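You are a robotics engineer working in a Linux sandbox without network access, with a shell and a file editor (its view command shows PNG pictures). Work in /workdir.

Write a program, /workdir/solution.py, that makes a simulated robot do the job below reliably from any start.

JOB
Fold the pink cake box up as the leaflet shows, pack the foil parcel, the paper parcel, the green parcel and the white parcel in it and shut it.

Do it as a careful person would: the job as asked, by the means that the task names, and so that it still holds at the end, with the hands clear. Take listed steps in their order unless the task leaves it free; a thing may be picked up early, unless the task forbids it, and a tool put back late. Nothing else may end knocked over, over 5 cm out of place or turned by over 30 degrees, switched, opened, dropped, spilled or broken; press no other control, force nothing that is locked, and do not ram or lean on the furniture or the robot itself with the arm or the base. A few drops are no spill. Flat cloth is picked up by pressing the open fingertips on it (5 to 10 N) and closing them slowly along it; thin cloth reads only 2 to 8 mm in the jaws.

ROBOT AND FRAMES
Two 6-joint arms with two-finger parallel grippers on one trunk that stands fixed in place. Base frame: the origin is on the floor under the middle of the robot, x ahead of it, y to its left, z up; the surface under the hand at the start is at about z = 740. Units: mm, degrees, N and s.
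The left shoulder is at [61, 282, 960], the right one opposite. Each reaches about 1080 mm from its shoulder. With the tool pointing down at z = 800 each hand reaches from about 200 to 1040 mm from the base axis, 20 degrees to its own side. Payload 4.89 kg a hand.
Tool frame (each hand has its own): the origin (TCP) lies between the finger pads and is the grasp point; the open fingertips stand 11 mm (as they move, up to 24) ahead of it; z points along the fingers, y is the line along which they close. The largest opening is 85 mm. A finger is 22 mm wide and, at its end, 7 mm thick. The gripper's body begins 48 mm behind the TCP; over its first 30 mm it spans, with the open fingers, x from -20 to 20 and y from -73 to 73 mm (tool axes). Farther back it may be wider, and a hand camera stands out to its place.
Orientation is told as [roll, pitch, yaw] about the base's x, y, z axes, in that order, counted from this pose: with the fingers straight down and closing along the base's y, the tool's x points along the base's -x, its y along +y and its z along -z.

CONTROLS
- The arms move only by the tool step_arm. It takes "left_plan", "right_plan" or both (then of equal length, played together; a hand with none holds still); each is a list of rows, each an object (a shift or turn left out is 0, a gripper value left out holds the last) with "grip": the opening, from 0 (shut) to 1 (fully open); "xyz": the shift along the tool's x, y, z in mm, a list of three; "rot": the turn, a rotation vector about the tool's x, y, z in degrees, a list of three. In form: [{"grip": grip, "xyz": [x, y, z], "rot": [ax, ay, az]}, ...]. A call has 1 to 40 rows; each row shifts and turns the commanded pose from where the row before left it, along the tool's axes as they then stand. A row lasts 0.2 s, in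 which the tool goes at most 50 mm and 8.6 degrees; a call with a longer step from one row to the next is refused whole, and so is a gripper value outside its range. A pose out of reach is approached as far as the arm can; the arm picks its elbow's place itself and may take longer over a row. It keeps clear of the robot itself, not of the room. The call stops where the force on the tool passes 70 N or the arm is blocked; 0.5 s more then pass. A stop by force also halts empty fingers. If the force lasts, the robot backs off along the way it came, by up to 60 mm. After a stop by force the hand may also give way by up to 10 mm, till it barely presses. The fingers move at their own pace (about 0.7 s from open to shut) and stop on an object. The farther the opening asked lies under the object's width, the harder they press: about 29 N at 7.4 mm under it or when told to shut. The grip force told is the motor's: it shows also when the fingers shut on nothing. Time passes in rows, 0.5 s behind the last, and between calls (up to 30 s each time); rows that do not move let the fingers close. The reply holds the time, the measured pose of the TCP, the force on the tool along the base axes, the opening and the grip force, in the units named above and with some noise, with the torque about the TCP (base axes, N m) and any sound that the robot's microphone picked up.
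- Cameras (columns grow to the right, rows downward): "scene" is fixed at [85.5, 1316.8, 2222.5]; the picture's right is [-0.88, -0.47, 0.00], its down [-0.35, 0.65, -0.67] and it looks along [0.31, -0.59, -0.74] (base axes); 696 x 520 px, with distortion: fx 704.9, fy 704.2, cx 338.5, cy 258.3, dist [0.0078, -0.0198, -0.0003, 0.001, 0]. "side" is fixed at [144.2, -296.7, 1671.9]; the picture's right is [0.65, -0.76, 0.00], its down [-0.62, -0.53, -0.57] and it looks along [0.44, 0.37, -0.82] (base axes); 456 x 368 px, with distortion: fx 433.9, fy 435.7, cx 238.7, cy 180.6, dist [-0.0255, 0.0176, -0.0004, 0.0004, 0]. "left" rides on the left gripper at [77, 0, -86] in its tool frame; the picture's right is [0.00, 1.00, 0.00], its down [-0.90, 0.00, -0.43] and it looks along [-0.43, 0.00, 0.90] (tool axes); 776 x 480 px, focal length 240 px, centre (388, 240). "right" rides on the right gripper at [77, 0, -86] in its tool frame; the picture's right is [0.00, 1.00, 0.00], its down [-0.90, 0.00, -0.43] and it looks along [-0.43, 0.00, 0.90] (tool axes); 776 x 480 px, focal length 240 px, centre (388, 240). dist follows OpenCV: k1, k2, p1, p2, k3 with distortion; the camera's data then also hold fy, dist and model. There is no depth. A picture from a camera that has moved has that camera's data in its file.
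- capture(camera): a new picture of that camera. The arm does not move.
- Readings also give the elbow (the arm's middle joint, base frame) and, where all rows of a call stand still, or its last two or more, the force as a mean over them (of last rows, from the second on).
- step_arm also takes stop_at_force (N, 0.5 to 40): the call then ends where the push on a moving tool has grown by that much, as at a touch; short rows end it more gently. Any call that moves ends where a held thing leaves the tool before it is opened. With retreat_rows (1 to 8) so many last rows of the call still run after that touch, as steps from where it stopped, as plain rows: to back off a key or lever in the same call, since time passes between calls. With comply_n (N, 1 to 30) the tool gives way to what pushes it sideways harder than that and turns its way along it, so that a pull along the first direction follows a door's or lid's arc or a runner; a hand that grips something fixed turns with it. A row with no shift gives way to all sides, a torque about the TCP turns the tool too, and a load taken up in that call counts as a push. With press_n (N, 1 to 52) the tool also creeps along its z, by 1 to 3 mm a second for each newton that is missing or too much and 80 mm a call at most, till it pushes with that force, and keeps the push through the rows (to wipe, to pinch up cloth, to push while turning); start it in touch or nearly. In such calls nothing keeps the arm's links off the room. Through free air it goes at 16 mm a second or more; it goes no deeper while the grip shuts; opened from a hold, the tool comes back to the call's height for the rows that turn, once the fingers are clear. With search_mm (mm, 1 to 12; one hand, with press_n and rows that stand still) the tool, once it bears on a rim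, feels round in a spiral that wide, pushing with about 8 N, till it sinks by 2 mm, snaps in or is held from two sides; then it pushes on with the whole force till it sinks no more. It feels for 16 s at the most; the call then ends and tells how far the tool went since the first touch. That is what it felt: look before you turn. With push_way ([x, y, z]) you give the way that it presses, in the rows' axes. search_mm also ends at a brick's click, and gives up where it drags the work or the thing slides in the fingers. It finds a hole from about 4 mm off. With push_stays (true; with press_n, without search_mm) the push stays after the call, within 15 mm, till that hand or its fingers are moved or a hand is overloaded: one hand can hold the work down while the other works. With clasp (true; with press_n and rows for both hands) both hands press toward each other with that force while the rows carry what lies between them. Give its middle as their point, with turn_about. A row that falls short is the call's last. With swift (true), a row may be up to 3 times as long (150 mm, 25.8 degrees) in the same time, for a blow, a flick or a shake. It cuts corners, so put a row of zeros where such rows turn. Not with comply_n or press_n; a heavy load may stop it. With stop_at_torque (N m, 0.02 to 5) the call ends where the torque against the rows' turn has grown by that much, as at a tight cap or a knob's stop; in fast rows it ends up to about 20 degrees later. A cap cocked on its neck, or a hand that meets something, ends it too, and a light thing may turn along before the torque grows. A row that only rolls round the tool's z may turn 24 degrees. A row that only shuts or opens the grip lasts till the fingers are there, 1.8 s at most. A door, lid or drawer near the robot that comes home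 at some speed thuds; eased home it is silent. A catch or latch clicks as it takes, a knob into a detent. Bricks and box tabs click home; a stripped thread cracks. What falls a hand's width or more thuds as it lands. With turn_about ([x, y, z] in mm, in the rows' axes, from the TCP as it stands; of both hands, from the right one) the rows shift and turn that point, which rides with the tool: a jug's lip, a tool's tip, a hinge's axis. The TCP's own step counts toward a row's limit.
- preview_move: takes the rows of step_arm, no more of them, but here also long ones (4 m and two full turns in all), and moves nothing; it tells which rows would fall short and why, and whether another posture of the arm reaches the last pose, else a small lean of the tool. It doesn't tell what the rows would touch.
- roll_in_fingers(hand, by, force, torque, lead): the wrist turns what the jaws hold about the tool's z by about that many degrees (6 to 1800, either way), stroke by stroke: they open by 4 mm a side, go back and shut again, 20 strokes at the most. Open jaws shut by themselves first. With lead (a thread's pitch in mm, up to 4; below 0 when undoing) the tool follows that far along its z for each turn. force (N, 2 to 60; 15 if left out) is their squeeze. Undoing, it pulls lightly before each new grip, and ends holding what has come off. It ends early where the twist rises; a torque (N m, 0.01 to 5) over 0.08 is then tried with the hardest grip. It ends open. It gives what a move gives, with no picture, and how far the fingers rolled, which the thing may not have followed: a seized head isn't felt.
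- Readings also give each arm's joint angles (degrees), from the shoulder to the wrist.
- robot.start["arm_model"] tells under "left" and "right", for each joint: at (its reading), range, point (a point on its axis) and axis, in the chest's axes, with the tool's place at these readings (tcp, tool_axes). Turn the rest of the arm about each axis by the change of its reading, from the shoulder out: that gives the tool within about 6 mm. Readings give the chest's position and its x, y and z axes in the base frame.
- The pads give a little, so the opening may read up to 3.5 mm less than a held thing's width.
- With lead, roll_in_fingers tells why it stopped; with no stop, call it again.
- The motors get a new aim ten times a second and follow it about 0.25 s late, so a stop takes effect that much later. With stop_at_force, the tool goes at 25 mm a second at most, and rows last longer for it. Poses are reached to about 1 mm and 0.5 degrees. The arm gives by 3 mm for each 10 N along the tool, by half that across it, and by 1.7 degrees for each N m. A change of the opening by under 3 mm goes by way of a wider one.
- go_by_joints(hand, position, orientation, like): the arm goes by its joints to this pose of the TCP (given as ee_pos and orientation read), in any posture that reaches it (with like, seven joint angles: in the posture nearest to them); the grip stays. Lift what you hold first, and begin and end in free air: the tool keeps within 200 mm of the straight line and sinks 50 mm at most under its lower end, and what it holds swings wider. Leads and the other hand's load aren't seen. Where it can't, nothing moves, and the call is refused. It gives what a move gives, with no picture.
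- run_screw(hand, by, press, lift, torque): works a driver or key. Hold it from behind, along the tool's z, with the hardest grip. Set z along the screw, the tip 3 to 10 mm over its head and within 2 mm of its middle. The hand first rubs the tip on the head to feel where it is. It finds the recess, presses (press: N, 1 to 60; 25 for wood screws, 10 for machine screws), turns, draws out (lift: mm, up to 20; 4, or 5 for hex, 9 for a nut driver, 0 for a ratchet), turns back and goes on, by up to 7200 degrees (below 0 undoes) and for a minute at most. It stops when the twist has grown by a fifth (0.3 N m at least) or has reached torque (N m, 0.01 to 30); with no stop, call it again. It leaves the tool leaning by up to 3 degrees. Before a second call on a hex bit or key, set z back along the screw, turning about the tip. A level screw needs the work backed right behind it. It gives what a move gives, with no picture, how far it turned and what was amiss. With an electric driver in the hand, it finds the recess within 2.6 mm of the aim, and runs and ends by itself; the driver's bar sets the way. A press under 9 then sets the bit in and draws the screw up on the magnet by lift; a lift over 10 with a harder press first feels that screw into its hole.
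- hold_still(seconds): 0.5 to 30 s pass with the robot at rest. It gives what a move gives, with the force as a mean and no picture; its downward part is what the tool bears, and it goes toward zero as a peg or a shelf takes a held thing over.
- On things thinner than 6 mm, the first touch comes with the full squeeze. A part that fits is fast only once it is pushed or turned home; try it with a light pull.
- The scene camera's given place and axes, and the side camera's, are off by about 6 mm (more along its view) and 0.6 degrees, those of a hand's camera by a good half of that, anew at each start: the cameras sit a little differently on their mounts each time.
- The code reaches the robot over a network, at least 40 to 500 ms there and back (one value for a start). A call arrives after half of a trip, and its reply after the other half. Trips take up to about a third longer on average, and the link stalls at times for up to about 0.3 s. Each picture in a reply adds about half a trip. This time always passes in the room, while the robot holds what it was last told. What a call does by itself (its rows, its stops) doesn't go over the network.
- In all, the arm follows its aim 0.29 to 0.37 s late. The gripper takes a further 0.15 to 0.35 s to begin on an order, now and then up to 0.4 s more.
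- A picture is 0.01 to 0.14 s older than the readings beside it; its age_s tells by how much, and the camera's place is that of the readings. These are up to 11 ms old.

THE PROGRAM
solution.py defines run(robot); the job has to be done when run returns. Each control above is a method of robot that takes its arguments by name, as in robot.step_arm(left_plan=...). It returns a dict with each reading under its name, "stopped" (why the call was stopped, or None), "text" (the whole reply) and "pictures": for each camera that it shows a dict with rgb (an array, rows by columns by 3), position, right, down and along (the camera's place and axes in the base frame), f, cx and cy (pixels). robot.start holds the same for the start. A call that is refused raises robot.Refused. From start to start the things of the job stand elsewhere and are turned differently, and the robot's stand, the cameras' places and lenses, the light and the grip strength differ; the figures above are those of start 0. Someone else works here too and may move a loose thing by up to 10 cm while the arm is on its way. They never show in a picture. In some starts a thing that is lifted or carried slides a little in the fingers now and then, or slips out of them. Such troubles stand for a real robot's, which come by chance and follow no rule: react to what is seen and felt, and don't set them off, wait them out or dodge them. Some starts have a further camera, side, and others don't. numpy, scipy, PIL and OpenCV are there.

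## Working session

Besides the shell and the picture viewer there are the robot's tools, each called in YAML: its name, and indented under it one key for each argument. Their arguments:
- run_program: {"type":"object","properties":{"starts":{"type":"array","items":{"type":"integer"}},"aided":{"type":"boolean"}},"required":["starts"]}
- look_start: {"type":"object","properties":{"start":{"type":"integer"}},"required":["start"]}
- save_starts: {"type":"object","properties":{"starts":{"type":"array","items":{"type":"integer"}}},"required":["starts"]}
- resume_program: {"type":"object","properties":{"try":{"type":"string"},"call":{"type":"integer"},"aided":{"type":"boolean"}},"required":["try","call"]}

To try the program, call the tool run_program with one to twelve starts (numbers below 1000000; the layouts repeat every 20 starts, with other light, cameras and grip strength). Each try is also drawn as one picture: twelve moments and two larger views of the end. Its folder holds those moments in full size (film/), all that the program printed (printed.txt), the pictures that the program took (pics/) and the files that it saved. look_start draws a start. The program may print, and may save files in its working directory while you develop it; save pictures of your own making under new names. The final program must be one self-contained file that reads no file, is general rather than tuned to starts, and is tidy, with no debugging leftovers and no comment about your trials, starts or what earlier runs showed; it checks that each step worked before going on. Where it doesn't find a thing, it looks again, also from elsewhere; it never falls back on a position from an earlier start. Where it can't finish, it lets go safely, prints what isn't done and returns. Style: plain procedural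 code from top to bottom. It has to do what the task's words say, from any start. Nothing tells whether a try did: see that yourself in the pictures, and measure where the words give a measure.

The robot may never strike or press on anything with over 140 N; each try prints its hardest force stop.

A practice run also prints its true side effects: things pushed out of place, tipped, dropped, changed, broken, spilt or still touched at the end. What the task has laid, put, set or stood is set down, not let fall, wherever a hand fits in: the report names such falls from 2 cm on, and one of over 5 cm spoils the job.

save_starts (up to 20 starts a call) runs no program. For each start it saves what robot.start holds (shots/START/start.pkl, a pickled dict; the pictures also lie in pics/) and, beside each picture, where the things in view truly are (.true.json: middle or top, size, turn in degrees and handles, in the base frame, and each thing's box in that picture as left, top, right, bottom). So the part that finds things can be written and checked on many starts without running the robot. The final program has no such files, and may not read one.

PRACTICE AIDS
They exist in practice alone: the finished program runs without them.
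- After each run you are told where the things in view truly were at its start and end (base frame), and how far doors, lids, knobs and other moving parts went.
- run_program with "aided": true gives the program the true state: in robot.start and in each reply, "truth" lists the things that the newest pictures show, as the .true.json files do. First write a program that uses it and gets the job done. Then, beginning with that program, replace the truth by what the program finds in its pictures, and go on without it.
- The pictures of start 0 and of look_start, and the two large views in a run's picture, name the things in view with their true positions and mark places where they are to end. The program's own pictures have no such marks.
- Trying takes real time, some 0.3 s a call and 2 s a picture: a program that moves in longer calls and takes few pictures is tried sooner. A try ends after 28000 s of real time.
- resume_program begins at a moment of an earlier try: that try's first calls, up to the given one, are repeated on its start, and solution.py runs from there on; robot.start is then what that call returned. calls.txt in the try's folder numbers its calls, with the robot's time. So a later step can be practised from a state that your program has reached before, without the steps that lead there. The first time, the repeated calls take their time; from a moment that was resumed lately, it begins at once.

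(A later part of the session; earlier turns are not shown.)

```bash
cd /workdir; ls; wc -l src/*; cat mk; cat dev/hook.py
```

```text
B
L
dev
mk
pics
runs
shots
solution.py
src
start0
  122 src/a_base.py
  155 src/b_move.py
  113 src/c_see.py
   59 src/d_room.py
   77 src/e_look.py
  316 src/f_fold.py
  147 src/g_pack.py
   91 src/h_run.py
 1080 total
#!/usr/bin/env python3
"""mk final | mk [truth] [stop=K] [from=RUN:K]"""
import sys, glob, pickle, base64, zlib
src = ''.join(open(f).read() for f in sorted(glob.glob('/workdir/src/*.py')))
A = dict((a.split('=') + [''])[:2] for a in sys.argv[1:])
if 'final' not in A:
    resume, n = None, 0
    if 'from' in A:
        run, k = A['from'].split(':'); f = open(glob.glob(f'/workdir/runs/{run}*/states.pkl')[0], 'rb')
        while True:
            kk, n, what, state, T = pickle.load(f)
            if kk == int(k): break
        resume = (kk, base64.b64encode(zlib.compress(pickle.dumps((state, T)))).decode()); print('resume at call', n, what)
    src += f"\n\nFROM, USE_TRUTH, STOP = {n}, {'truth' in A}, {A.get('stop')}\nRESUME = {resume!r}\n" + open('/workdir/dev/hook.py').read()
open('/workdir/solution.py', 'w').write(src)


# ======================= development hooks (not part of the final program)
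import json, pickle, base64, zlib, time, traceback
np.set_printoptions(precision=1, suppress=True, linewidth=200)
LOG = open('log.txt', 'w')
def log(*a): print(*a, file=LOG, flush=True)
D = SimpleNamespace(n=FROM, T={}, shown={}, k=0, pics=[], t0=time.time(), skipping=RESUME is not None, tag='')
NAMES = {'tuck flap': 'flap', 'left lid wing': 'left wing', 'right lid wing': 'right wing'}
def short(n): return ''.join(w[0] for w in n.split()).upper() if n not in ('lid', 'flap') else n.upper()
def note(r):
    if 'truth' in r:
        D.now = {NAMES.get(n, n): t for t in r['truth'] for n in [t['name'].replace('pink cake box ', '')]}
        D.T.update(D.now)
PIV = {'front wall': (-66, 0), 'back wall': (66, 0), 'left outer wall': (0, 105.8), 'right outer wall': (0, -105.8)}
def true_place(T):
    P = [(PIV[n], T[n]['pivot'][:2]) for n in PIV if n in T and 'pivot' in T[n]]
    if len(P) < 2:
        b = T.get('pink cake box'); return b and vec(*b['centre'][:2], wrap(b['yaw'] + 90))
    A, B = (np.array([complex(*p[i]) for p in P]) for i in (0, 1))
    z = np.sum((B - B.mean()) * np.conj(A - A.mean())); z /= abs(z); c = B.mean() - z * A.mean()
    return vec(c.real, c.imag, np.degrees(np.angle(z)))
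def changes():
    out = []
    for n, t in sorted(D.T.items()):
        if 'now' in t and abs(t['now'] - D.shown.get(n, 0)) >= 3: D.shown[n] = t['now']; out.append(f"{short(n)}={t['now']:.0f}")
        if 'parcel' in n and np.linalg.norm(vec(*t['centre']) - D.shown.get(n, vec(*t['centre']))) > 4 or 'parcel' in n and n not in D.shown:
            D.shown[n] = vec(*t['centre']); out.append(f"{n[0]}{in_frame(S.place, t['centre']).round().astype(int)}{wrap(t['yaw'] - S.place[2], 180):.0f}")
    b = D.T.get('pink cake box')
    if b:
        p = vec(*b['centre'], wrap(b['yaw'] + 90))
        if np.abs(p - D.shown.get('box', 0)).max() >= 2: D.shown['box'] = p; out.append(f"box{p.round().astype(int)}")
    return ' '.join(out)
class Spy:
    def __init__(s, robot): s.r = robot; s.Refused = robot.Refused; s.start = robot.start
    def step_arm(s, **kw):
        r = s.r.step_arm(**kw); D.n += 1; note(r); S.reply = r; h = 'left' if 'left_plan' in kw else 'right'
        extra = [l for l in r['text'].split('\n') if not l.startswith(('time', 'left_', 'right_', 'chest', 'stops so far'))]
        extra = ['TOUCH' if 'as much as was asked' in e else 'SLIP' if 'held thing left' in e else e[:170] for e in extra]
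        c = changes(); tip = tip_of(h); w = opening_of(h)
        if c or extra or tip[2] < 200:
            log(D.n, f"{h[0]}{tip.round().astype(int)} F{(vec(*r[h + '_wrist_force']) @ turn(UP, S.place[2])).round().astype(int)}" + (f" w{w}" if 1 < w < 84 else ''), *extra, c)
        return r
    def hold_still(s, **kw):
        r = s.r.hold_still(**kw); D.n += 1; note(r); return r
    def capture(s, **kw):
        r = s.r.capture(**kw); D.n += 1; note(r); D.pics.append((D.n, kw['camera'], getattr(D, 'now', {}))); return r
def watched(name):
    inner = globals()[name]
    def outer(*a):
        if D.skipping: return
        first = len(D.pics); before = (S.place.copy(), dict(S.folds)); t = time.process_time()
        try:
            return inner(*a)
        finally:
            T = {k: v for _, _, now in D.pics[first:] for k, v in now.items()}; tp = true_place(T)
            txt = ''
            if tp is not None:
                txt = f"err{S.place - tp} " + ' '.join(f"{short(n)}={S.folds[n]:.0f}/{T[n]['now']:.0f}" for n in S.folds if n in T and 'now' in T[n] and (abs(S.folds[n] - T[n]['now']) > 4 or (a and n in a[0])))
            log(D.n, f"== {name} {S.place} {txt} share{getattr(D, 'share', 0):.2f} cpu{time.process_time() - t:.1f}", changes())
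            with open('looks.pkl', 'ab') as f: pickle.dump(dict(name=name, args=a, pics=[p[:2] for p in D.pics[first:]], T=T, place=tp, before=before, mount=S.mount, after=(S.place.copy(), dict(S.folds))), f)
            if USE_TRUTH and tp is not None and name == 'look':
                S.place = tp; S.folds.update({n: D.T[n]['now'] for n in S.folds if n in D.T and 'now' in D.T[n] and (n in T or a and n in a[0])})
    globals()[name] = outer
watched('survey'); watched('look')
_fit = fit_outline
def fit_outline(*a, **k):
    r = _fit(*a, **k); D.share = r[3]; return r
_find = find_parcels
def find_parcels(view, middle, span):
    P = _find(view, middle, span); T = D.pics[-1][2]
    log(D.n, '   parcels', *[f"{k}:" + (f"{p.place[:2] - T[k + ' parcel']['centre'][:2]}{wrap(p.place[2] - T[k + ' parcel']['yaw'], 180):.0f}" if k + ' parcel' in T else f"at{p.place}") + f" c{p.contrast:.2f}" + ' EDGE' * int(p.size[1] < 30) for k, p in P.items()])
    with open('looks.pkl', 'ab') as f: pickle.dump(dict(name='parcels', args=(middle, span), pics=[D.pics[-1][:2]], T=T, mount=S.mount), f)
    return P
_park = park
def park(hand):
    if not D.skipping: _park(hand)
_insist = insist
def insist(what, is_done, act, check):
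    D.k += 1
    if D.skipping and D.k < RESUME[0]: return
    D.skipping = False
    if STOP is not None and D.k >= STOP: raise SystemExit
    state = {k: v for k, v in vars(S).items() if k not in ('robot', 'views')}; state['reply'] = {k: v for k, v in S.reply.items() if k not in ('pictures', 'truth', 'arm_model')}
    with open('states.pkl', 'ab') as f: pickle.dump((D.k, D.n, what, state, D.T), f)
    log(f"#{D.k} call {D.n} t{time.time() - D.t0:.0f} {what}")
    def acting(): log('  act'); act()
    _insist(what, is_done, acting, check)
_print = print
def print(*a, **k):
    _print(*a, **k)
    if 'file' not in k: _print('PRINT', *a, file=LOG, flush=True)
_run = run
def run(robot):
    global measured, survey
    spy = Spy(robot); note(robot.start)
    if RESUME:
        state, D.T = pickle.loads(zlib.decompress(base64.b64decode(RESUME[1]))); spy.start = state['reply']
        def survey(): vars(S).update(state)
    try: _run(spy)
    except SystemExit: log('STOPPED')
    except Exception: log(traceback.format_exc()); raise
    log(f"end t{time.time() - D.t0:.0f}", ' '.join(f"{short(n)}={t['now']:.0f}" for n, t in sorted(D.T.items()) if 'now' in t))
```

```bash
cd /workdir; cat src/a_base.py src/b_move.py
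```

```text
"""Folds the pink cake box, packs the four parcels and shuts it.

Box frame: the origin lies on the table under the middle of the box's floor, u points
toward the lid, v to the left of that and z up. A side is +1 (left) or -1 (right).
"""
import re
from types import SimpleNamespace

import cv2
import numpy as np
from scipy.ndimage import map_coordinates
from scipy.optimize import least_squares, minimize
from scipy.spatial.transform import Rotation

TABLE = 740.0
UP = np.array([0.0, 0.0, 1.0])
DOWNWARD = np.diag([-1.0, 1.0, -1.0])
HAND = {1: 'left', -1: 'right'}
EAR_IN = 65

S = SimpleNamespace()


class Trouble(Exception):
    """A step went wrong, and may be tried again."""


class GiveUp(Exception):
    """The job cannot be finished."""


# ---------------------------------------------------------------- geometry

def vec(*parts):
    return np.array(parts, float)


def sin(degrees):
    return np.sin(np.radians(degrees))


def cos(degrees):
    return np.cos(np.radians(degrees))


def unit(v):
    return v / np.linalg.norm(v)


def turn(axis, degrees):
    x, y, z = unit(vec(*axis))
    k = np.array([[0, -z, y], [z, 0, -x], [-y, x, 0]])
    return np.eye(3) + sin(degrees) * k + (1 - cos(degrees)) * k @ k


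def wrap(angle, period=360):
    return (angle + period / 2) % period - period / 2


def on_table(place, points):
    """Base-frame points from those in the frame of a thing that lies at (x, y, angle)."""
    return np.asarray(points, float) @ turn(UP, place[2]).T + vec(place[0], place[1], TABLE)


def in_frame(place, points):
    return (np.asarray(points, float) - vec(place[0], place[1], TABLE)) @ turn(UP, place[2])


# ---------------------------------------------------------------- the card

def cut_blank():
    """The panels as they lie flat: name -> (parent, point on the crease, outward way, outline)."""
    def mirrored(half):
        return half + [(u, -v) for u, v in reversed(half)]

    panels = {
        'floor': (None, None, None, mirrored([(-66, 105.8), (66, 105.8)])),
        'front wall': ('floor', (-66, 0), (-1, 0), mirrored([(-118, 0.1), (-121, 8), (-129, 11), (-129, 103.5), (-66, 103.5)])),
        'back wall': ('floor', (66, 0), (1, 0), mirrored([(66, 103.5), (130, 103.5)])),
        'lid': ('back wall', (130, 0), (1, 0), mirrored([(130, 97.5), (259.6, 97.5)])),
        'flap': ('lid', (259.6, 0), (1, 0), mirrored([(259.6, 94), (301, 94), (310, 91.6), (316.6, 85), (319, 76)])),
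    }
    ear = [(67.5, 103.5), (128, 103.5), (128, 140), (112, 165.5), (67.5, 165.5)]
    wing = [(133, 97.5), (134, 107.5), (139, 118), (147, 127.5), (168, 142.5), (188, 155), (237, 155), (257, 97.5)]
    for s, side in HAND.items():
        for name, parent, crease, outline in (
                ('front ear', 'front wall', 103.5, [(-u, v) for u, v in ear]),
                ('back ear', 'back wall', 103.5, ear),
                ('outer wall', 'floor', 105.8, [(-66, 105.8), (66, 105.8), (66, 169.7), (-66, 169.7)]),
                ('wall top', side + ' outer wall', 169.7, [(-64, 169.7), (64, 169.7), (64, 174.6), (-64, 174.6)]),
                ('inner wall', side + ' wall top', 174.6, [(-62, 174.6), (62, 174.6), (60, 237.5), (-60, 237.5)]),
                ('wing', 'lid', 97.5, wing)):
            panels[f'{side} {name}'] = (parent, (0, s * crease), (0, s), [(u, s * v) for u, v in outline])
    return panels


PANELS = cut_blank()
OUTLINES = {name: np.array([(u, v, 0.9) for u, v in panel[3]]) for name, panel in PANELS.items()}


def folded(folds, points=OUTLINES):
    """Where the panels' points come to lie, in the box frame, with the creases at these angles."""
    frames = {'floor': (np.eye(3), np.zeros(3))}
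    for name, (parent, crease, outward, _) in PANELS.items():
        if parent:
            axes, shift = frames[parent]
            bend = turn((outward[1], -outward[0], 0), folds.get(name, 0))
            pivot = vec(*crease, 0.9)
            frames[name] = (axes @ bend, shift + axes @ (pivot - bend @ pivot))
    return {name: p @ frames[name][0].T + frames[name][1] for name, p in points.items()}


def along_outline(corners, step):
    """Points along a closed outline."""
    points = []
    for a, b in zip(corners, np.roll(corners, -1, axis=0)):
        count = max(1, int(np.linalg.norm(b - a) / step))
        points += [a + (b - a) * (k + 0.5) / count for k in range(count)]
    return np.array(points)


RIMS = {name: along_outline(outline, 5) for name, outline in OUTLINES.items()}


# ---------------------------------------------------------------- moving the hands
# A pose is (TCP, tool axes, opening in mm or None), in the base frame.

def tool(yaw=0, to_u=0, to_v=0):
    """Tool axes with the fingers down, turned by yaw, the hand then leaning toward +u and +v."""
    lean = np.hypot(to_u, to_v)
    return (turn((-to_v, to_u, 0), lean) if lean else np.eye(3)) @ turn(UP, yaw) @ DOWNWARD


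def pointing(fingers, camera_side):
    z = unit(fingers)
    x = unit(camera_side - z * (camera_side @ z))
    return np.array([x, np.cross(z, x), z]).T


def tips(opening):
    """How far the fingertips stand ahead of the TCP."""
    return np.interp(opening, [0, 20, 40, 60, 85], [24, 23.3, 21.3, 17.8, 11])


def pose(tip, axes, opening=None, ahead=24, place=None):
    """The pose that brings the fingertips to a point, with point and axes in the box frame."""
    place = S.place if place is None else place
    axes = turn(UP, place[2]) @ axes
    return on_table(place, tip) - axes[:, 2] * ahead, axes, opening


def shifted(old, shift=(0, 0, 0), opening=None):
    return old[0] + turn(UP, S.place[2]) @ vec(*shift), old[1], opening


def backed(old, distance, opening=None):
    return old[0] - old[1][:, 2] * distance, old[1], opening


def lifted(old, height):
    return vec(*old[0][:2], max(old[0][2], TABLE + height)), old[1], old[2]


def measured(hand):
    axes = Rotation.from_euler('xyz', S.reply[hand + '_orientation'], degrees=True).as_matrix() @ DOWNWARD
    return vec(*S.reply[hand + '_ee_pos']), axes, None


def opening_of(hand):
    return S.reply[hand + '_width']


def tip_of(hand):
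    position, axes, _ = measured(hand)
    return in_frame(S.place, position + axes[:, 2] * tips(opening_of(hand)))


def split(start, way, speed, spin):
    steps = []
    for old, new in zip([start] + way, way):
        twist = Rotation.from_matrix(old[1].T @ new[1]).as_rotvec(degrees=True)
        count = int(np.ceil(max(1, np.linalg.norm(new[0] - old[0]) / speed, np.linalg.norm(twist) / spin)))
        for part in np.arange(1, count + 1) / count:
            axes = old[1] @ Rotation.from_rotvec(twist * part, degrees=True).as_matrix()
            steps.append((old[0] + (new[0] - old[0]) * part, axes, new[2]))
    return steps


def send(hand, steps, options):
    rows = []
    for old, new in zip([S.aim[hand]] + steps, steps):
        rows.append({'xyz': (old[1].T @ (new[0] - old[0])).tolist(),
                     'rot': Rotation.from_matrix(old[1].T @ new[1]).as_rotvec(degrees=True).tolist()})
        if new[2] is not None:
            rows[-1]['grip'] = float(np.clip(new[2] / 85, 0, 1))
    try:
        S.reply = S.robot.step_arm(**{hand + '_plan': rows}, **options)
    except S.robot.Refused as refusal:
        raise Trouble(f'a move was refused ({refusal})')
    S.aim[hand] = (*steps[-1][:2], None)


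def move(hand, way, speed=45, spin=8, carrying=False, **options):
    """Takes a hand through poses, by so many mm and degrees a row. Tells whether a touch ended it."""
    if hand in S.pressed and not options:
        # A press leaves the commanded pose deeper than the hand: read it anew, slowly and in free air.
        S.pressed.remove(hand)
        move(hand, way[:1] + [shifted(way[0], UP * rise) for rise in (0.5, 1, 1.5)], speed, spin)
        S.aim[hand] = measured(hand)
    steps = split(S.aim[hand], way, speed, spin)
    while steps:
        sent, steps = steps[:40], steps[40:]
        send(hand, sent, options)
        stop, text = S.reply['stopped'], S.reply['text']
        if stop or 'out of reach' in text or 'press_n' in options:
            S.aim[hand] = measured(hand)
        if 'out of reach' in text:
            raise Trouble(f'the {hand} hand cannot reach a pose')
        if stop and 'as much as was asked' in text:
            return True
        if stop and 'held thing left' in text and not carrying:
            row = int(re.search(r'stopped in row (\d+)', text)[1])
            steps = split(S.aim[hand], sent[row - 1:] + steps, speed, spin)
        elif stop:
            raise Trouble(f'the {hand} hand was stopped: {stop}')
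    return False


def press(hand, direction, force, way=None, speed=3, **options):
    """Pushes along a direction of the box frame, standing still or through some poses."""
    push_way = S.aim[hand][1].T @ turn(UP, S.place[2]) @ direction
    S.pressed.add(hand)
    move(hand, way or [S.aim[hand]] * 4, speed, press_n=force, push_way=push_way.tolist(), **options)


def grip(hand, opening):
    move(hand, [shifted(S.aim[hand], opening=opening)] * 4)


def wait(seconds):
    S.reply = S.robot.hold_still(seconds=seconds)


def reach(hand, goal, height, speed=45):
    """Up to a height over the table, across, and down to a pose."""
    move(hand, [lifted(S.aim[hand], height), lifted(goal, height), goal], speed)


def hold_down(hand, spot, axes, force, opening=0):
    """Pins the card to the table; the push stays while the other hand works."""
    low = 11 * np.sqrt(1 - axes[2, 2] ** 2)
    reach(hand, pose((*spot, low + 10), axes, opening, tips(opening)), 150)
    if not move(hand, [pose((*spot, low - 6), axes, opening, tips(opening))], speed=1, stop_at_force=3):
        raise Trouble('the card was not felt')
    press(hand, -UP, force, push_stays=True)


def back_off(hand):
    """Lets go of any card and draws the fingers out the way that they point."""
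    if 1 < opening_of(hand) < 15:
        move(hand, [shifted(S.aim[hand], opening=28)] * 4, stop_at_force=40)
    move(hand, [backed(S.aim[hand], 80)], speed=25)


def park(hand):
    side = 1 if hand == 'left' else -1
    reach(hand, (vec(440, 240 + side * 420, TABLE + 360), DOWNWARD, 85), 300)


def clear_hands():
    for step in (back_off, park):
        for hand in sorted(HAND.values(), key=lambda hand: hand in S.pressed):
            if step is park or S.aim[hand][0][2] < TABLE + 250:
                try:
                    step(hand)
                except Trouble as trouble:
                    print(f'Clearing the {hand} hand: {trouble}')
```

```bash
cd /workdir; cat src/f_fold.py src/h_run.py
```

```text
# ---------------------------------------------------------------- leaflet step 2: front and back wall

def pry(hand, hinge, outward, length, axes):
    """Lifts a flat panel by the friction of a shut finger that presses on its edge."""
    outward = vec(*outward, 0)
    edge = vec(*hinge, 0) + outward * (length + 11)
    reach(hand, pose(edge + outward * 8 + UP * 8, axes, 0), 120)
    if not move(hand, [pose(edge + outward * 7 - UP * 4, axes)], speed=0.5, stop_at_force=2):
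        raise Trouble('the table was not felt')
    move(hand, [pose(edge - outward * 8 + UP * (tip_of(hand)[2] - 0.4), axes)], speed=0.4, stop_at_force=4)
    press(hand, -outward, 14)
    start = tip_of(hand)
    press(hand, -outward, 14, [pose(start + length * (outward * (cos(a) - 1) + UP * sin(a)), axes) for a in np.linspace(0, 46, 35)[1:]])


def overhang():
    """How far the spot from which the front wall is pried lies beyond the table's safe part."""
    x, y, _ = on_table(S.place, (-148, -55, 0))
    return np.polyval(S.front, y) + 5 - x


def slide_blank_in():
    """Drags the flat blank farther onto the table with the fingertips."""
    shifts = [vec(overhang() + 25, dy, 0) for dy in range(-60, 61, 10)]
    points = footprint()
    shift = min(shifts, key=lambda d: crowding(S.place + d, points) + abs(d[1]))
    hold_down('right', (60, 0), tool(90 - S.place[2]), 8, opening=85)
    press('right', -UP, 8, [(S.aim['right'][0] + shift, S.aim['right'][1], None)])
    S.place = S.place + shift


def lift_front_wall():
    def under(angle):
        return pose((-66 - 50 * cos(angle) - 11 * sin(angle), -55, 2 + 50 * sin(angle) + np.interp(angle, [20, 90, 150], [-11, 0, 3])), tool())

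    hold_down('left', (45, -55), tool(90, 28, 22) if S.place[2] < 40 else tool(-90, 32, 0), 30)
    pry('right', (-66, -55), (-1, 0), 63, tool())
    move('right', [under(angle) for angle in range(70, 111, 10)], speed=6)
    wait(5)
    move('right', [under(angle) for angle in range(90, 49, -10)] + [pose((-130, -55, 80), tool())], speed=12)
    move('right', [shifted(S.aim['right'], (0, -160 * (S.place[2] < 40), 0))])
    S.folds['front wall'] = 65


def carry_by_front_wall(goal, crease):
    """Pinches the raised front wall and slides the box to a place; there it may bend the wall over to set its crease."""
    def bent(angle):
        return pose(vec(-66, -40, 1) + 29 * vec(-cos(angle), 0, sin(angle)), turn((0, 1, 0), angle - 90) @ axes)

    axes = tool(90 if S.place[2] < 40 else -90)
    lean = 45 * cos(S.folds['front wall'])
    reach('right', pose((-66 - lean, -40, 30), axes, 85), 110)
    grip('right', 0)
    if not 1 < opening_of('right') < 4:
        raise Trouble('the front wall is not between the fingers')
    S.place[:2] = on_table(S.place, (-lean, 0, 0))[:2]
    S.folds['front wall'] = 88
    move('right', [pose((-66, -40, 30), axes, place=place) for place in free_route(S.place, goal)], speed=20, spin=6)
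    S.place = goal.copy()
    if crease:
        move('right', [bent(angle) for angle in (100, 110, 120, 130, 140, 149)], spin=5)
        wait(20)
        move('right', [bent(angle) for angle in (135, 120, 105, 90)], spin=5)
        S.folds.update({'left front ear': -8, 'right front ear': -8})
    else:
        move('right', [bent(85)])
    grip('right', 42)


def lift_lid_wing():
    """Opens a gap under the right wing, by which a finger gets under the lid."""
    hold_down('left', (212, -15), tool(0, -10, 15), 30)
    pry('right', (212, -97.5), (0, -1), 57.5, tool(-90))
    move('right', [pose((212, -195, 40), tool(-90))], speed=10)
    S.folds['right wing'] = 23


def fold_back_wall():
    """A finger under the lid swings it up, and then bends the back wall over to set its crease."""
    def behind(angle, radius=52, v=-50, to_u=25, to_v=-15):
        clear = 10 * min(1, angle / 20) * vec(sin(angle), 0, -cos(angle)) + UP * max(0, 9.5 - angle)
        return pose(vec(66 + radius * cos(angle), v, radius * sin(angle)) + clear, tool(-90, to_u, to_v), 0)

    hold_down('left', (-35, 0), tool(0, -15, 20), 25)
    if S.folds['back wall'] < 45:
        reach('right', pose((212, -190, 40), tool(-90, 0, -38), 0), 120)
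        move('right', [behind(0, 146, -180, 0, -38)], speed=10)
        if move('right', [behind(1, 146, -140, 0, -38)], speed=5, stop_at_force=8):
            raise Trouble('the finger did not get under the wing')
        move('right', [behind(*step) for step in (
            (0, 146, -125, 0, -50), (3, 146, -110, 0, -50), (8, 146, -98, 0, -52), (18, 148, -96, 3, -53),
            (30, 150, -96, 10, -53), (45, 150, -96, 20, -52), (60, 150, -96, 30, -48), (75, 150, -96, 35, -45),
            (90, 145, -92, 35, -42), (92, 60, -60, 30, -20), (100,))], speed=6)
    else:
        reach('right', pose((135, -215, 60), tool(-90, 25, -40), 0), 150)
        move('right', [pose((125, -60, 30), tool(-90, 35, -20)), behind(80), behind(100)], speed=8)
    move('right', [behind(angle) for angle in (109, 118, 127, 136, 145, 152, 160, 166)], speed=8)
    wait(20)
    move('right', [behind(angle) for angle in range(153, 80, -9)] + [pose((125, -60, 40), tool(-90, 35, -20))], speed=12)
    move('right', [pose((135, -215, 60), tool(-90, 25, -40))])
    S.folds.update({'back wall': 85, 'lid': -31, 'left back ear': -32, 'right back ear': -32})


# ---------------------------------------------------------------- leaflet step 3: ears

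def fold_ear(s, end):
    """A shut finger sweeps the ear of the back (end 1) or front wall (end -1) inward."""
    hand = HAND[s]
    rising, inward, outward = vec(end * cos(82), 0, sin(82)), vec(-end * sin(82), 0, cos(82)), vec(0, s, 0)

    def against(angle, rise=0):
        face = outward * sin(angle) - inward * cos(angle)
        tip = vec(end * 66, s * 103.5, 1 + rise) + rising * 18 + (outward * cos(angle) + inward * sin(angle)) * 46
        axes = tool(-90 * s, end * np.interp(angle, [-40, 0, 40, 90, 150], [12, 8, 0, -18, -28]),
                    s * np.interp(angle, [0, 60, 120, 170], [38, 33, 15, 5]))
        return pose(tip + face * (1 + np.hypot(7 * face[0], 11 * face[1])), axes, 0)

    first = -40 if end > 0 else -20
    beside = shifted(against(first), (end * 18, s * 4, 2), 0)
    reach(hand, shifted(beside, (0, s * 80, 30), 0), 110)
    move(hand, [beside])
    move(hand, [against(angle) for angle in range(first, 71, 10)], speed=12)
    for rise in (0, 4, 8):
        if not move(hand, [against(angle, rise) for angle in range(80, 141, 10)], speed=5, stop_at_force=5):
            break
        move(hand, [against(55)])
    else:
        raise Trouble('the ear is caught')
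    wait(15)
    move(hand, [against(angle) for angle in range(130, 39, -10)], speed=12)
    move(hand, [shifted(S.aim[hand], (0, s * 50, 70))])


def fold_ears(s):
    hold_down(HAND[-s], (0, -s * 205), tool(90 * s, 0, -s * 20), 35, opening=85)
    for end, name in ((-1, f'{HAND[s]} front ear'), (1, f'{HAND[s]} back ear')):
        if S.folds[name] < EAR_IN:
            fold_ear(s, end)
            S.folds[name] = 84


# ---------------------------------------------------------------- leaflet steps 4 and 5: side walls

def hold_floor(s):
    """The far hand pins the floor for work on this side."""
    hold_down(HAND[-s], (-8, -s * 40), tool(0, 0, -s * 18), 28)


def raise_outer_wall(s):
    """Pries up the side's far end; a leaning finger then runs in under it like a ramp."""
    def under(v, z, lean):
        return pose((-8, s * v, z), tool(-90 * s, 0, s * lean))

    hand = HAND[s]
    hold_floor(s)
    pry(hand, (-8, s * 172), (0, s), 65.5, tool(-90 * s))
    move(hand, [under(270, 45, 0), under(262, 40, 38), under(255, 9.5, 38)], speed=10)
    if move(hand, [under(215, 10, 38)], speed=5, stop_at_force=8):
        raise Trouble('the finger did not get under the side wall')
    move(hand, [under(*step) for step in (
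        (200, 11, 47), (185, 12, 47), (170, 15, 47), (152, 25, 47), (135, 40, 40), (122, 48, 30), (117, 50, 25))], speed=6)
    wait(10)
    move(hand, [under(150, 35, 35), under(215, 40, 40), under(260, 90, 40)], speed=15)
    S.folds.update({f'{hand} outer wall': 55, f'{hand} inner wall': 17})


def roll_inner_wall(s):
    """Open jaws straddle the wall's ridge and close as they turn upright; the other hand presses the tabs home."""
    def astride(angle, out=0, up=0, slack=0):
        lean = (180 - angle) / 2
        opening = 100 * sin(lean) + 7 * cos(lean) - slack
        ridge = vec(0, s * (103.3 + out + slack / 2 * cos(lean)), 64 + up)
        tip = ridge + (50 * cos(lean) - 3.5 * sin(lean)) * vec(0, -s * sin(lean), -cos(lean))
        return pose(tip, tool(0, 0, s * lean), opening, tips(opening))

    def rolled(angle):
        return astride(angle, np.interp(angle, [100, 130, 170], [6, 4, 0]), np.interp(angle, [140, 180], [0, 6]), np.interp(angle, [100, 160], [5, 0]))

    hand, other = HAND[s], HAND[-s]
    hold_floor(s)
    reach(hand, astride(90, 160, 50), 160)
    move(hand, [astride(90, 150, 25)])
    move(hand, [astride(90, *step) for step in ((95, 28), (55, 42), (28, 38), (10, 24), (3, 12), (7, 4, 3))], speed=8)
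    move(hand, [rolled(angle) for angle in (100, 110, 120, 130)], speed=3, spin=2.5)
    move(other, [backed(S.aim[other], 130)], speed=25)
    move(hand, [rolled(angle) for angle in (140, 150, 160, 170)], speed=3, spin=2.5)
    move(hand, [pose((0, s * 103.3, 26), tool(0, -38, 0), 11)], speed=5, spin=4)
    grip(hand, 5)
    axes = tool(45 * s, 8, -s * 25)
    move(other, [pose((36, s * 70, 125), axes, 0), pose((36, s * 101, 80), axes)], speed=20)
    move(other, [pose((36, s * 101, 55), axes)], speed=1, stop_at_force=3)
    press(other, -UP, 32, [S.aim[other]] * 8)
    clicked = 'click' in S.reply['text']
    move(other, [pose((36, s * 70, 125), axes), pose((0, -s * 150, 200), axes)])
    S.folds.update({f'{hand} {name}': 90 for name in ('outer wall', 'wall top', 'inner wall', 'front ear', 'back ear')})
    if not clicked:
        raise Trouble('the tabs did not click')


def pinch_side_wall(s, lean=-20, spot=(-15, 42)):
    reach(HAND[s], pose((spot[0], s * 103.3, spot[1]), tool(0, lean, 0), 42), 130)
    grip(HAND[s], 0)
    if not 4 < opening_of(HAND[s]) < 10:
        raise Trouble('the side wall is not between the fingers')


def carry_by_side_wall(s, goal):
    pinch_side_wall(s)
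    move(HAND[s], [pose((-15, s * 103.3, 42), tool(0, -20, 0), place=place) for place in free_route(S.place, goal)], speed=15, spin=4)
    S.place = goal.copy()


# ---------------------------------------------------------------- leaflet step 6: wings and tuck flap

def slope(angle):
    """The direction in the u-z plane that rises at this angle from +u."""
    return vec(cos(angle), 0, sin(angle))


def lid_slope():
    return S.folds['back wall'] + S.folds['lid']


def on_lid(angle, distance):
    """A point on the middle line of the lid, when that stands at this slope."""
    return vec(69.5, 0, 65) + slope(angle) * distance


def bend_by_fork(hand, forked, first, top):
    """Nearly shut jaws take a panel and turn it about its crease, far enough for it to stay folded."""
    reach(hand, backed(forked(first), 70, 68), 290)
    move(hand, [shifted(forked(first), opening=68)])
    grip(hand, 4)
    move(hand, [forked(angle) for angle in np.linspace(first, top, 20)], speed=10, spin=4)
    wait(15)
    move(hand, [forked(angle) for angle in np.linspace(top, 0.59 * top, 10)], speed=10, spin=5)
    grip(hand, 26)
    move(hand, [backed(S.aim[hand], 70)])


def fold_wing(s):
    def forked(angle):
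        wing = vec(0, s * cos(angle), 0) + slope(lid + 90) * sin(angle)
        return pose(on_lid(lid, 88) + vec(0, s * 97.5, 0) + wing * 32, pointing(-slope(lid) - wing, wing - slope(lid)))

    lid = max(58, lid_slope())
    pinch_side_wall(-s, -20 if s < 0 else -35)
    bend_by_fork(HAND[s], forked, S.folds[f'{HAND[s]} wing'], 154)
    S.folds[f'{HAND[s]} wing'] = 88


def fold_flap():
    def forked(angle):
        lid = np.interp(angle, [0, 115], [58, 30])
        return pose(on_lid(lid, 129.6) + slope(lid + angle) * 32, pointing(-slope(lid + angle), vec(0, 1, 0)))

    pinch_side_wall(-1, -35)
    bend_by_fork('left', forked, S.folds['flap'], 115)
    S.folds.update({'flap': 64, 'lid': -35})


# ---------------------------------------------------------------- leaflet step 7: the lid

def jaws_at(rear_tip, back, opening):
    """Jaws that open along u: the rear finger's inner edge at a point, the hand's back at a slope."""
    return pose(rear_tip + slope(back + 90) * opening / 2, pointing(-slope(back), vec(0, 1, 0)), opening, tips(opening))


def behind_lid(angle, distance):
    return on_lid(angle, distance) + slope(angle - 90) * 0.8 + vec(1, 0, 0)


def over_crease(lid, flap, down_flap=38):
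    """Jaws astride the flap's crease, the rear finger on the lid and the front one on the flap."""
    rear = behind_lid(lid, 85)
    span = behind_lid(lid, 129.6) + slope(lid + flap) * down_flap + slope(lid + flap - 90) * 0.8 - rear
    return jaws_at(rear, np.degrees(np.arctan2(span[2], span[0])) % 360 - 90, np.linalg.norm(span))


def swing_lid_over():
    """While one hand holds the box, a finger pushes the lid over till the wings have gone in."""
    def pushing(lid):
        back = np.interp(lid, [50, 90, 125, 148], [78, 70, 58, 60])
        rear = behind_lid(lid, np.interp(lid, [70, 125], [112, 85])) if lid > back else behind_lid(lid, 131) - slope(back) * 18
        return jaws_at(rear + slope(back - 90) * 8, back, 0)

    pinch_side_wall(-1, -50, (-28, 52))
    first = min(lid_slope(), 110)
    reach('left', shifted(pushing(first), (25, 0, 0), 0), 290)
    move('left', [pushing(lid) for lid in np.linspace(first, 120, 14)], speed=10)
    move('left', [pushing(lid) for lid in (124, 128, 132)], speed=5)
    move('left', [jaws_at(behind_lid(132, 85), 41, opening) for opening in range(5, 81, 5)], speed=8, spin=4)
    move('left', [over_crease(132, 62), over_crease(134, 72)], speed=4, spin=3)
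    back_off('right')
    move('right', [pose((-60, -230, 110), tool(0, -20, -20))])


def shut_lid():
    """Jaws astride the crease curl the flap in behind the front wall; the rear finger then presses the lid down."""
    if lid_slope() < 125:
        swing_lid_over()
    elif lid_slope() < 160:
        reach('left', backed(over_crease(lid_slope(), 55), 30, 80), 250)
    else:
        reach('left', jaws_at(vec(-2, 0, 110), 85, 78), 250)
    if lid_slope() < 160:
        for lid, flap, down_flap in ((142, 80, 38), (148, 90, 38), (152, 104, 34), (158, 108, 30), (164, 102, 30)):
            move('left', [over_crease(lid, flap, down_flap)] * 3, speed=3, spin=2)
        for height, back, opening in ((84, 108, 54), (78, 98, 60), (73, 90, 68), (70, 85, 78)):
            move('left', [jaws_at(vec(-11, 0, height), back, opening)] * 3, speed=2, spin=2)
    move('left', [shifted(S.aim['left'], (0, 0, 55 - tip_of('left')[2]))], speed=1, stop_at_force=15)
    wait(20)
    move('left', [shifted(S.aim['left'], (0, 0, 25))], speed=3)
    S.folds.update({'back wall': 90, 'lid': 90, 'flap': 90})


# ---------------------------------------------------------------- the job

def insist(what, is_done, act, check):
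    """Acts, clears the hands and checks by a look, till the thing is seen to be done."""
    for _ in range(4):
        if is_done():
            return
        try:
            act()
        except Trouble as trouble:
            print(f'While trying to {what}: {trouble}')
        clear_hands()
        try:
            check()
        except Trouble as trouble:
            raise GiveUp(f'{what}: {trouble}')
    if not is_done():
        raise GiveUp(what)


def fold(what, least, act, *also_moved):
    """A folding step: it is done when the creases named stand at their least angles."""
    insist(what, lambda: all(S.folds[name] >= angle for name, angle in least.items()), act, lambda: look([*least, *also_moved]))


def bring_to(wish, carry, *hand_spots):
    goal = free_place(vec(*wish), footprint(*hand_spots))
    insist('move the box to where the hands can work on it', lambda: np.linalg.norm((S.place - goal) * (1, 1, 2)) < 16, lambda: carry(goal), look)


def fold_end_walls():
    insist('slide the blank away from the table edge', lambda: overhang() < 0, slide_blank_in, look)
    fold('lift the front wall', {'front wall': 45}, lift_front_wall)
    goal = free_place(vec(480, 240, -20), footprint((212, -205)))
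    fold('fold the front wall', {'front wall': 79}, lambda: carry_by_front_wall(goal, True))
    bring_to(goal, lambda goal: carry_by_front_wall(goal, False), (212, -205))
    fold('lift the right wing', {'right wing': 14}, lift_lid_wing)
    fold('fold the back wall', {'back wall': 78}, fold_back_wall, 'lid')


def fold_sides():
    bring_to((510, 280, 0), lambda goal: carry_by_front_wall(goal, False), (-8, -270), (-8, 280), (110, -220), (110, 230))
    for s, side in HAND.items():
        fold(f'fold in the {side} ears', {f'{side} front ear': EAR_IN, f'{side} back ear': EAR_IN}, lambda: fold_ears(s))
    for s, side in HAND.items():
        fold(f'raise the {side} wall', {f'{side} outer wall': 40}, lambda: raise_outer_wall(s), f'{side} inner wall')
    lock_side(-1)
    bring_to((520, 200, 0), lambda goal: carry_by_side_wall(-1, goal), (0, -150), (0, 260))
    lock_side(1)


def lock_side(s):
    side = HAND[s]
    fold(f'lock the {side} wall', {f'{side} outer wall': 83, f'{side} inner wall': 60}, lambda: roll_inner_wall(s), f'{side} wall top')


def fold_lid_parts():
    bring_to((465, 162, 10), lambda goal: carry_by_side_wall(1, goal))
    for s in (-1, 1):
        fold(f'fold the {HAND[s]} wing', {f'{HAND[s]} wing': 78}, lambda: fold_wing(s), 'lid')
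    fold('fold the tuck flap', {'flap': 50}, fold_flap, 'lid')


def pack_parcels():
    for name in SEATS:
        insist(f'pack the {name} parcel', lambda: name in S.packed, lambda: pack(name), look_into_box)
        if name == 'paper':
            insist('make room in the box', lambda: S.packed['foil'][1] - S.packed['paper'][1] > 135, spread_pair, look_into_box)
        if name == 'green':
            insist('make room in the box', lambda: S.packed['green'][1] > 27, nudge_green, look_into_box)


def run(robot):
    S.robot, S.reply, S.pressed, S.packed = robot, robot.start, set(), {}
    S.aim = {hand: measured(hand) for hand in HAND.values()}
    S.mount = {hand: np.zeros(6) for hand in HAND.values()}
    S.place, S.folds = np.zeros(3), dict.fromkeys(PANELS, 0.0)
    try:
        park('left')
        survey()
        fold_end_walls()
        fold_sides()
        fold_lid_parts()
        pack_parcels()
        fold('shut the lid', {'lid': 85}, shut_lid)
        print('The box is folded, packed and shut.')
    except (GiveUp, Trouble) as reason:
        clear_hands()
        print(f'Not done, nor what follows it: {reason}')
```

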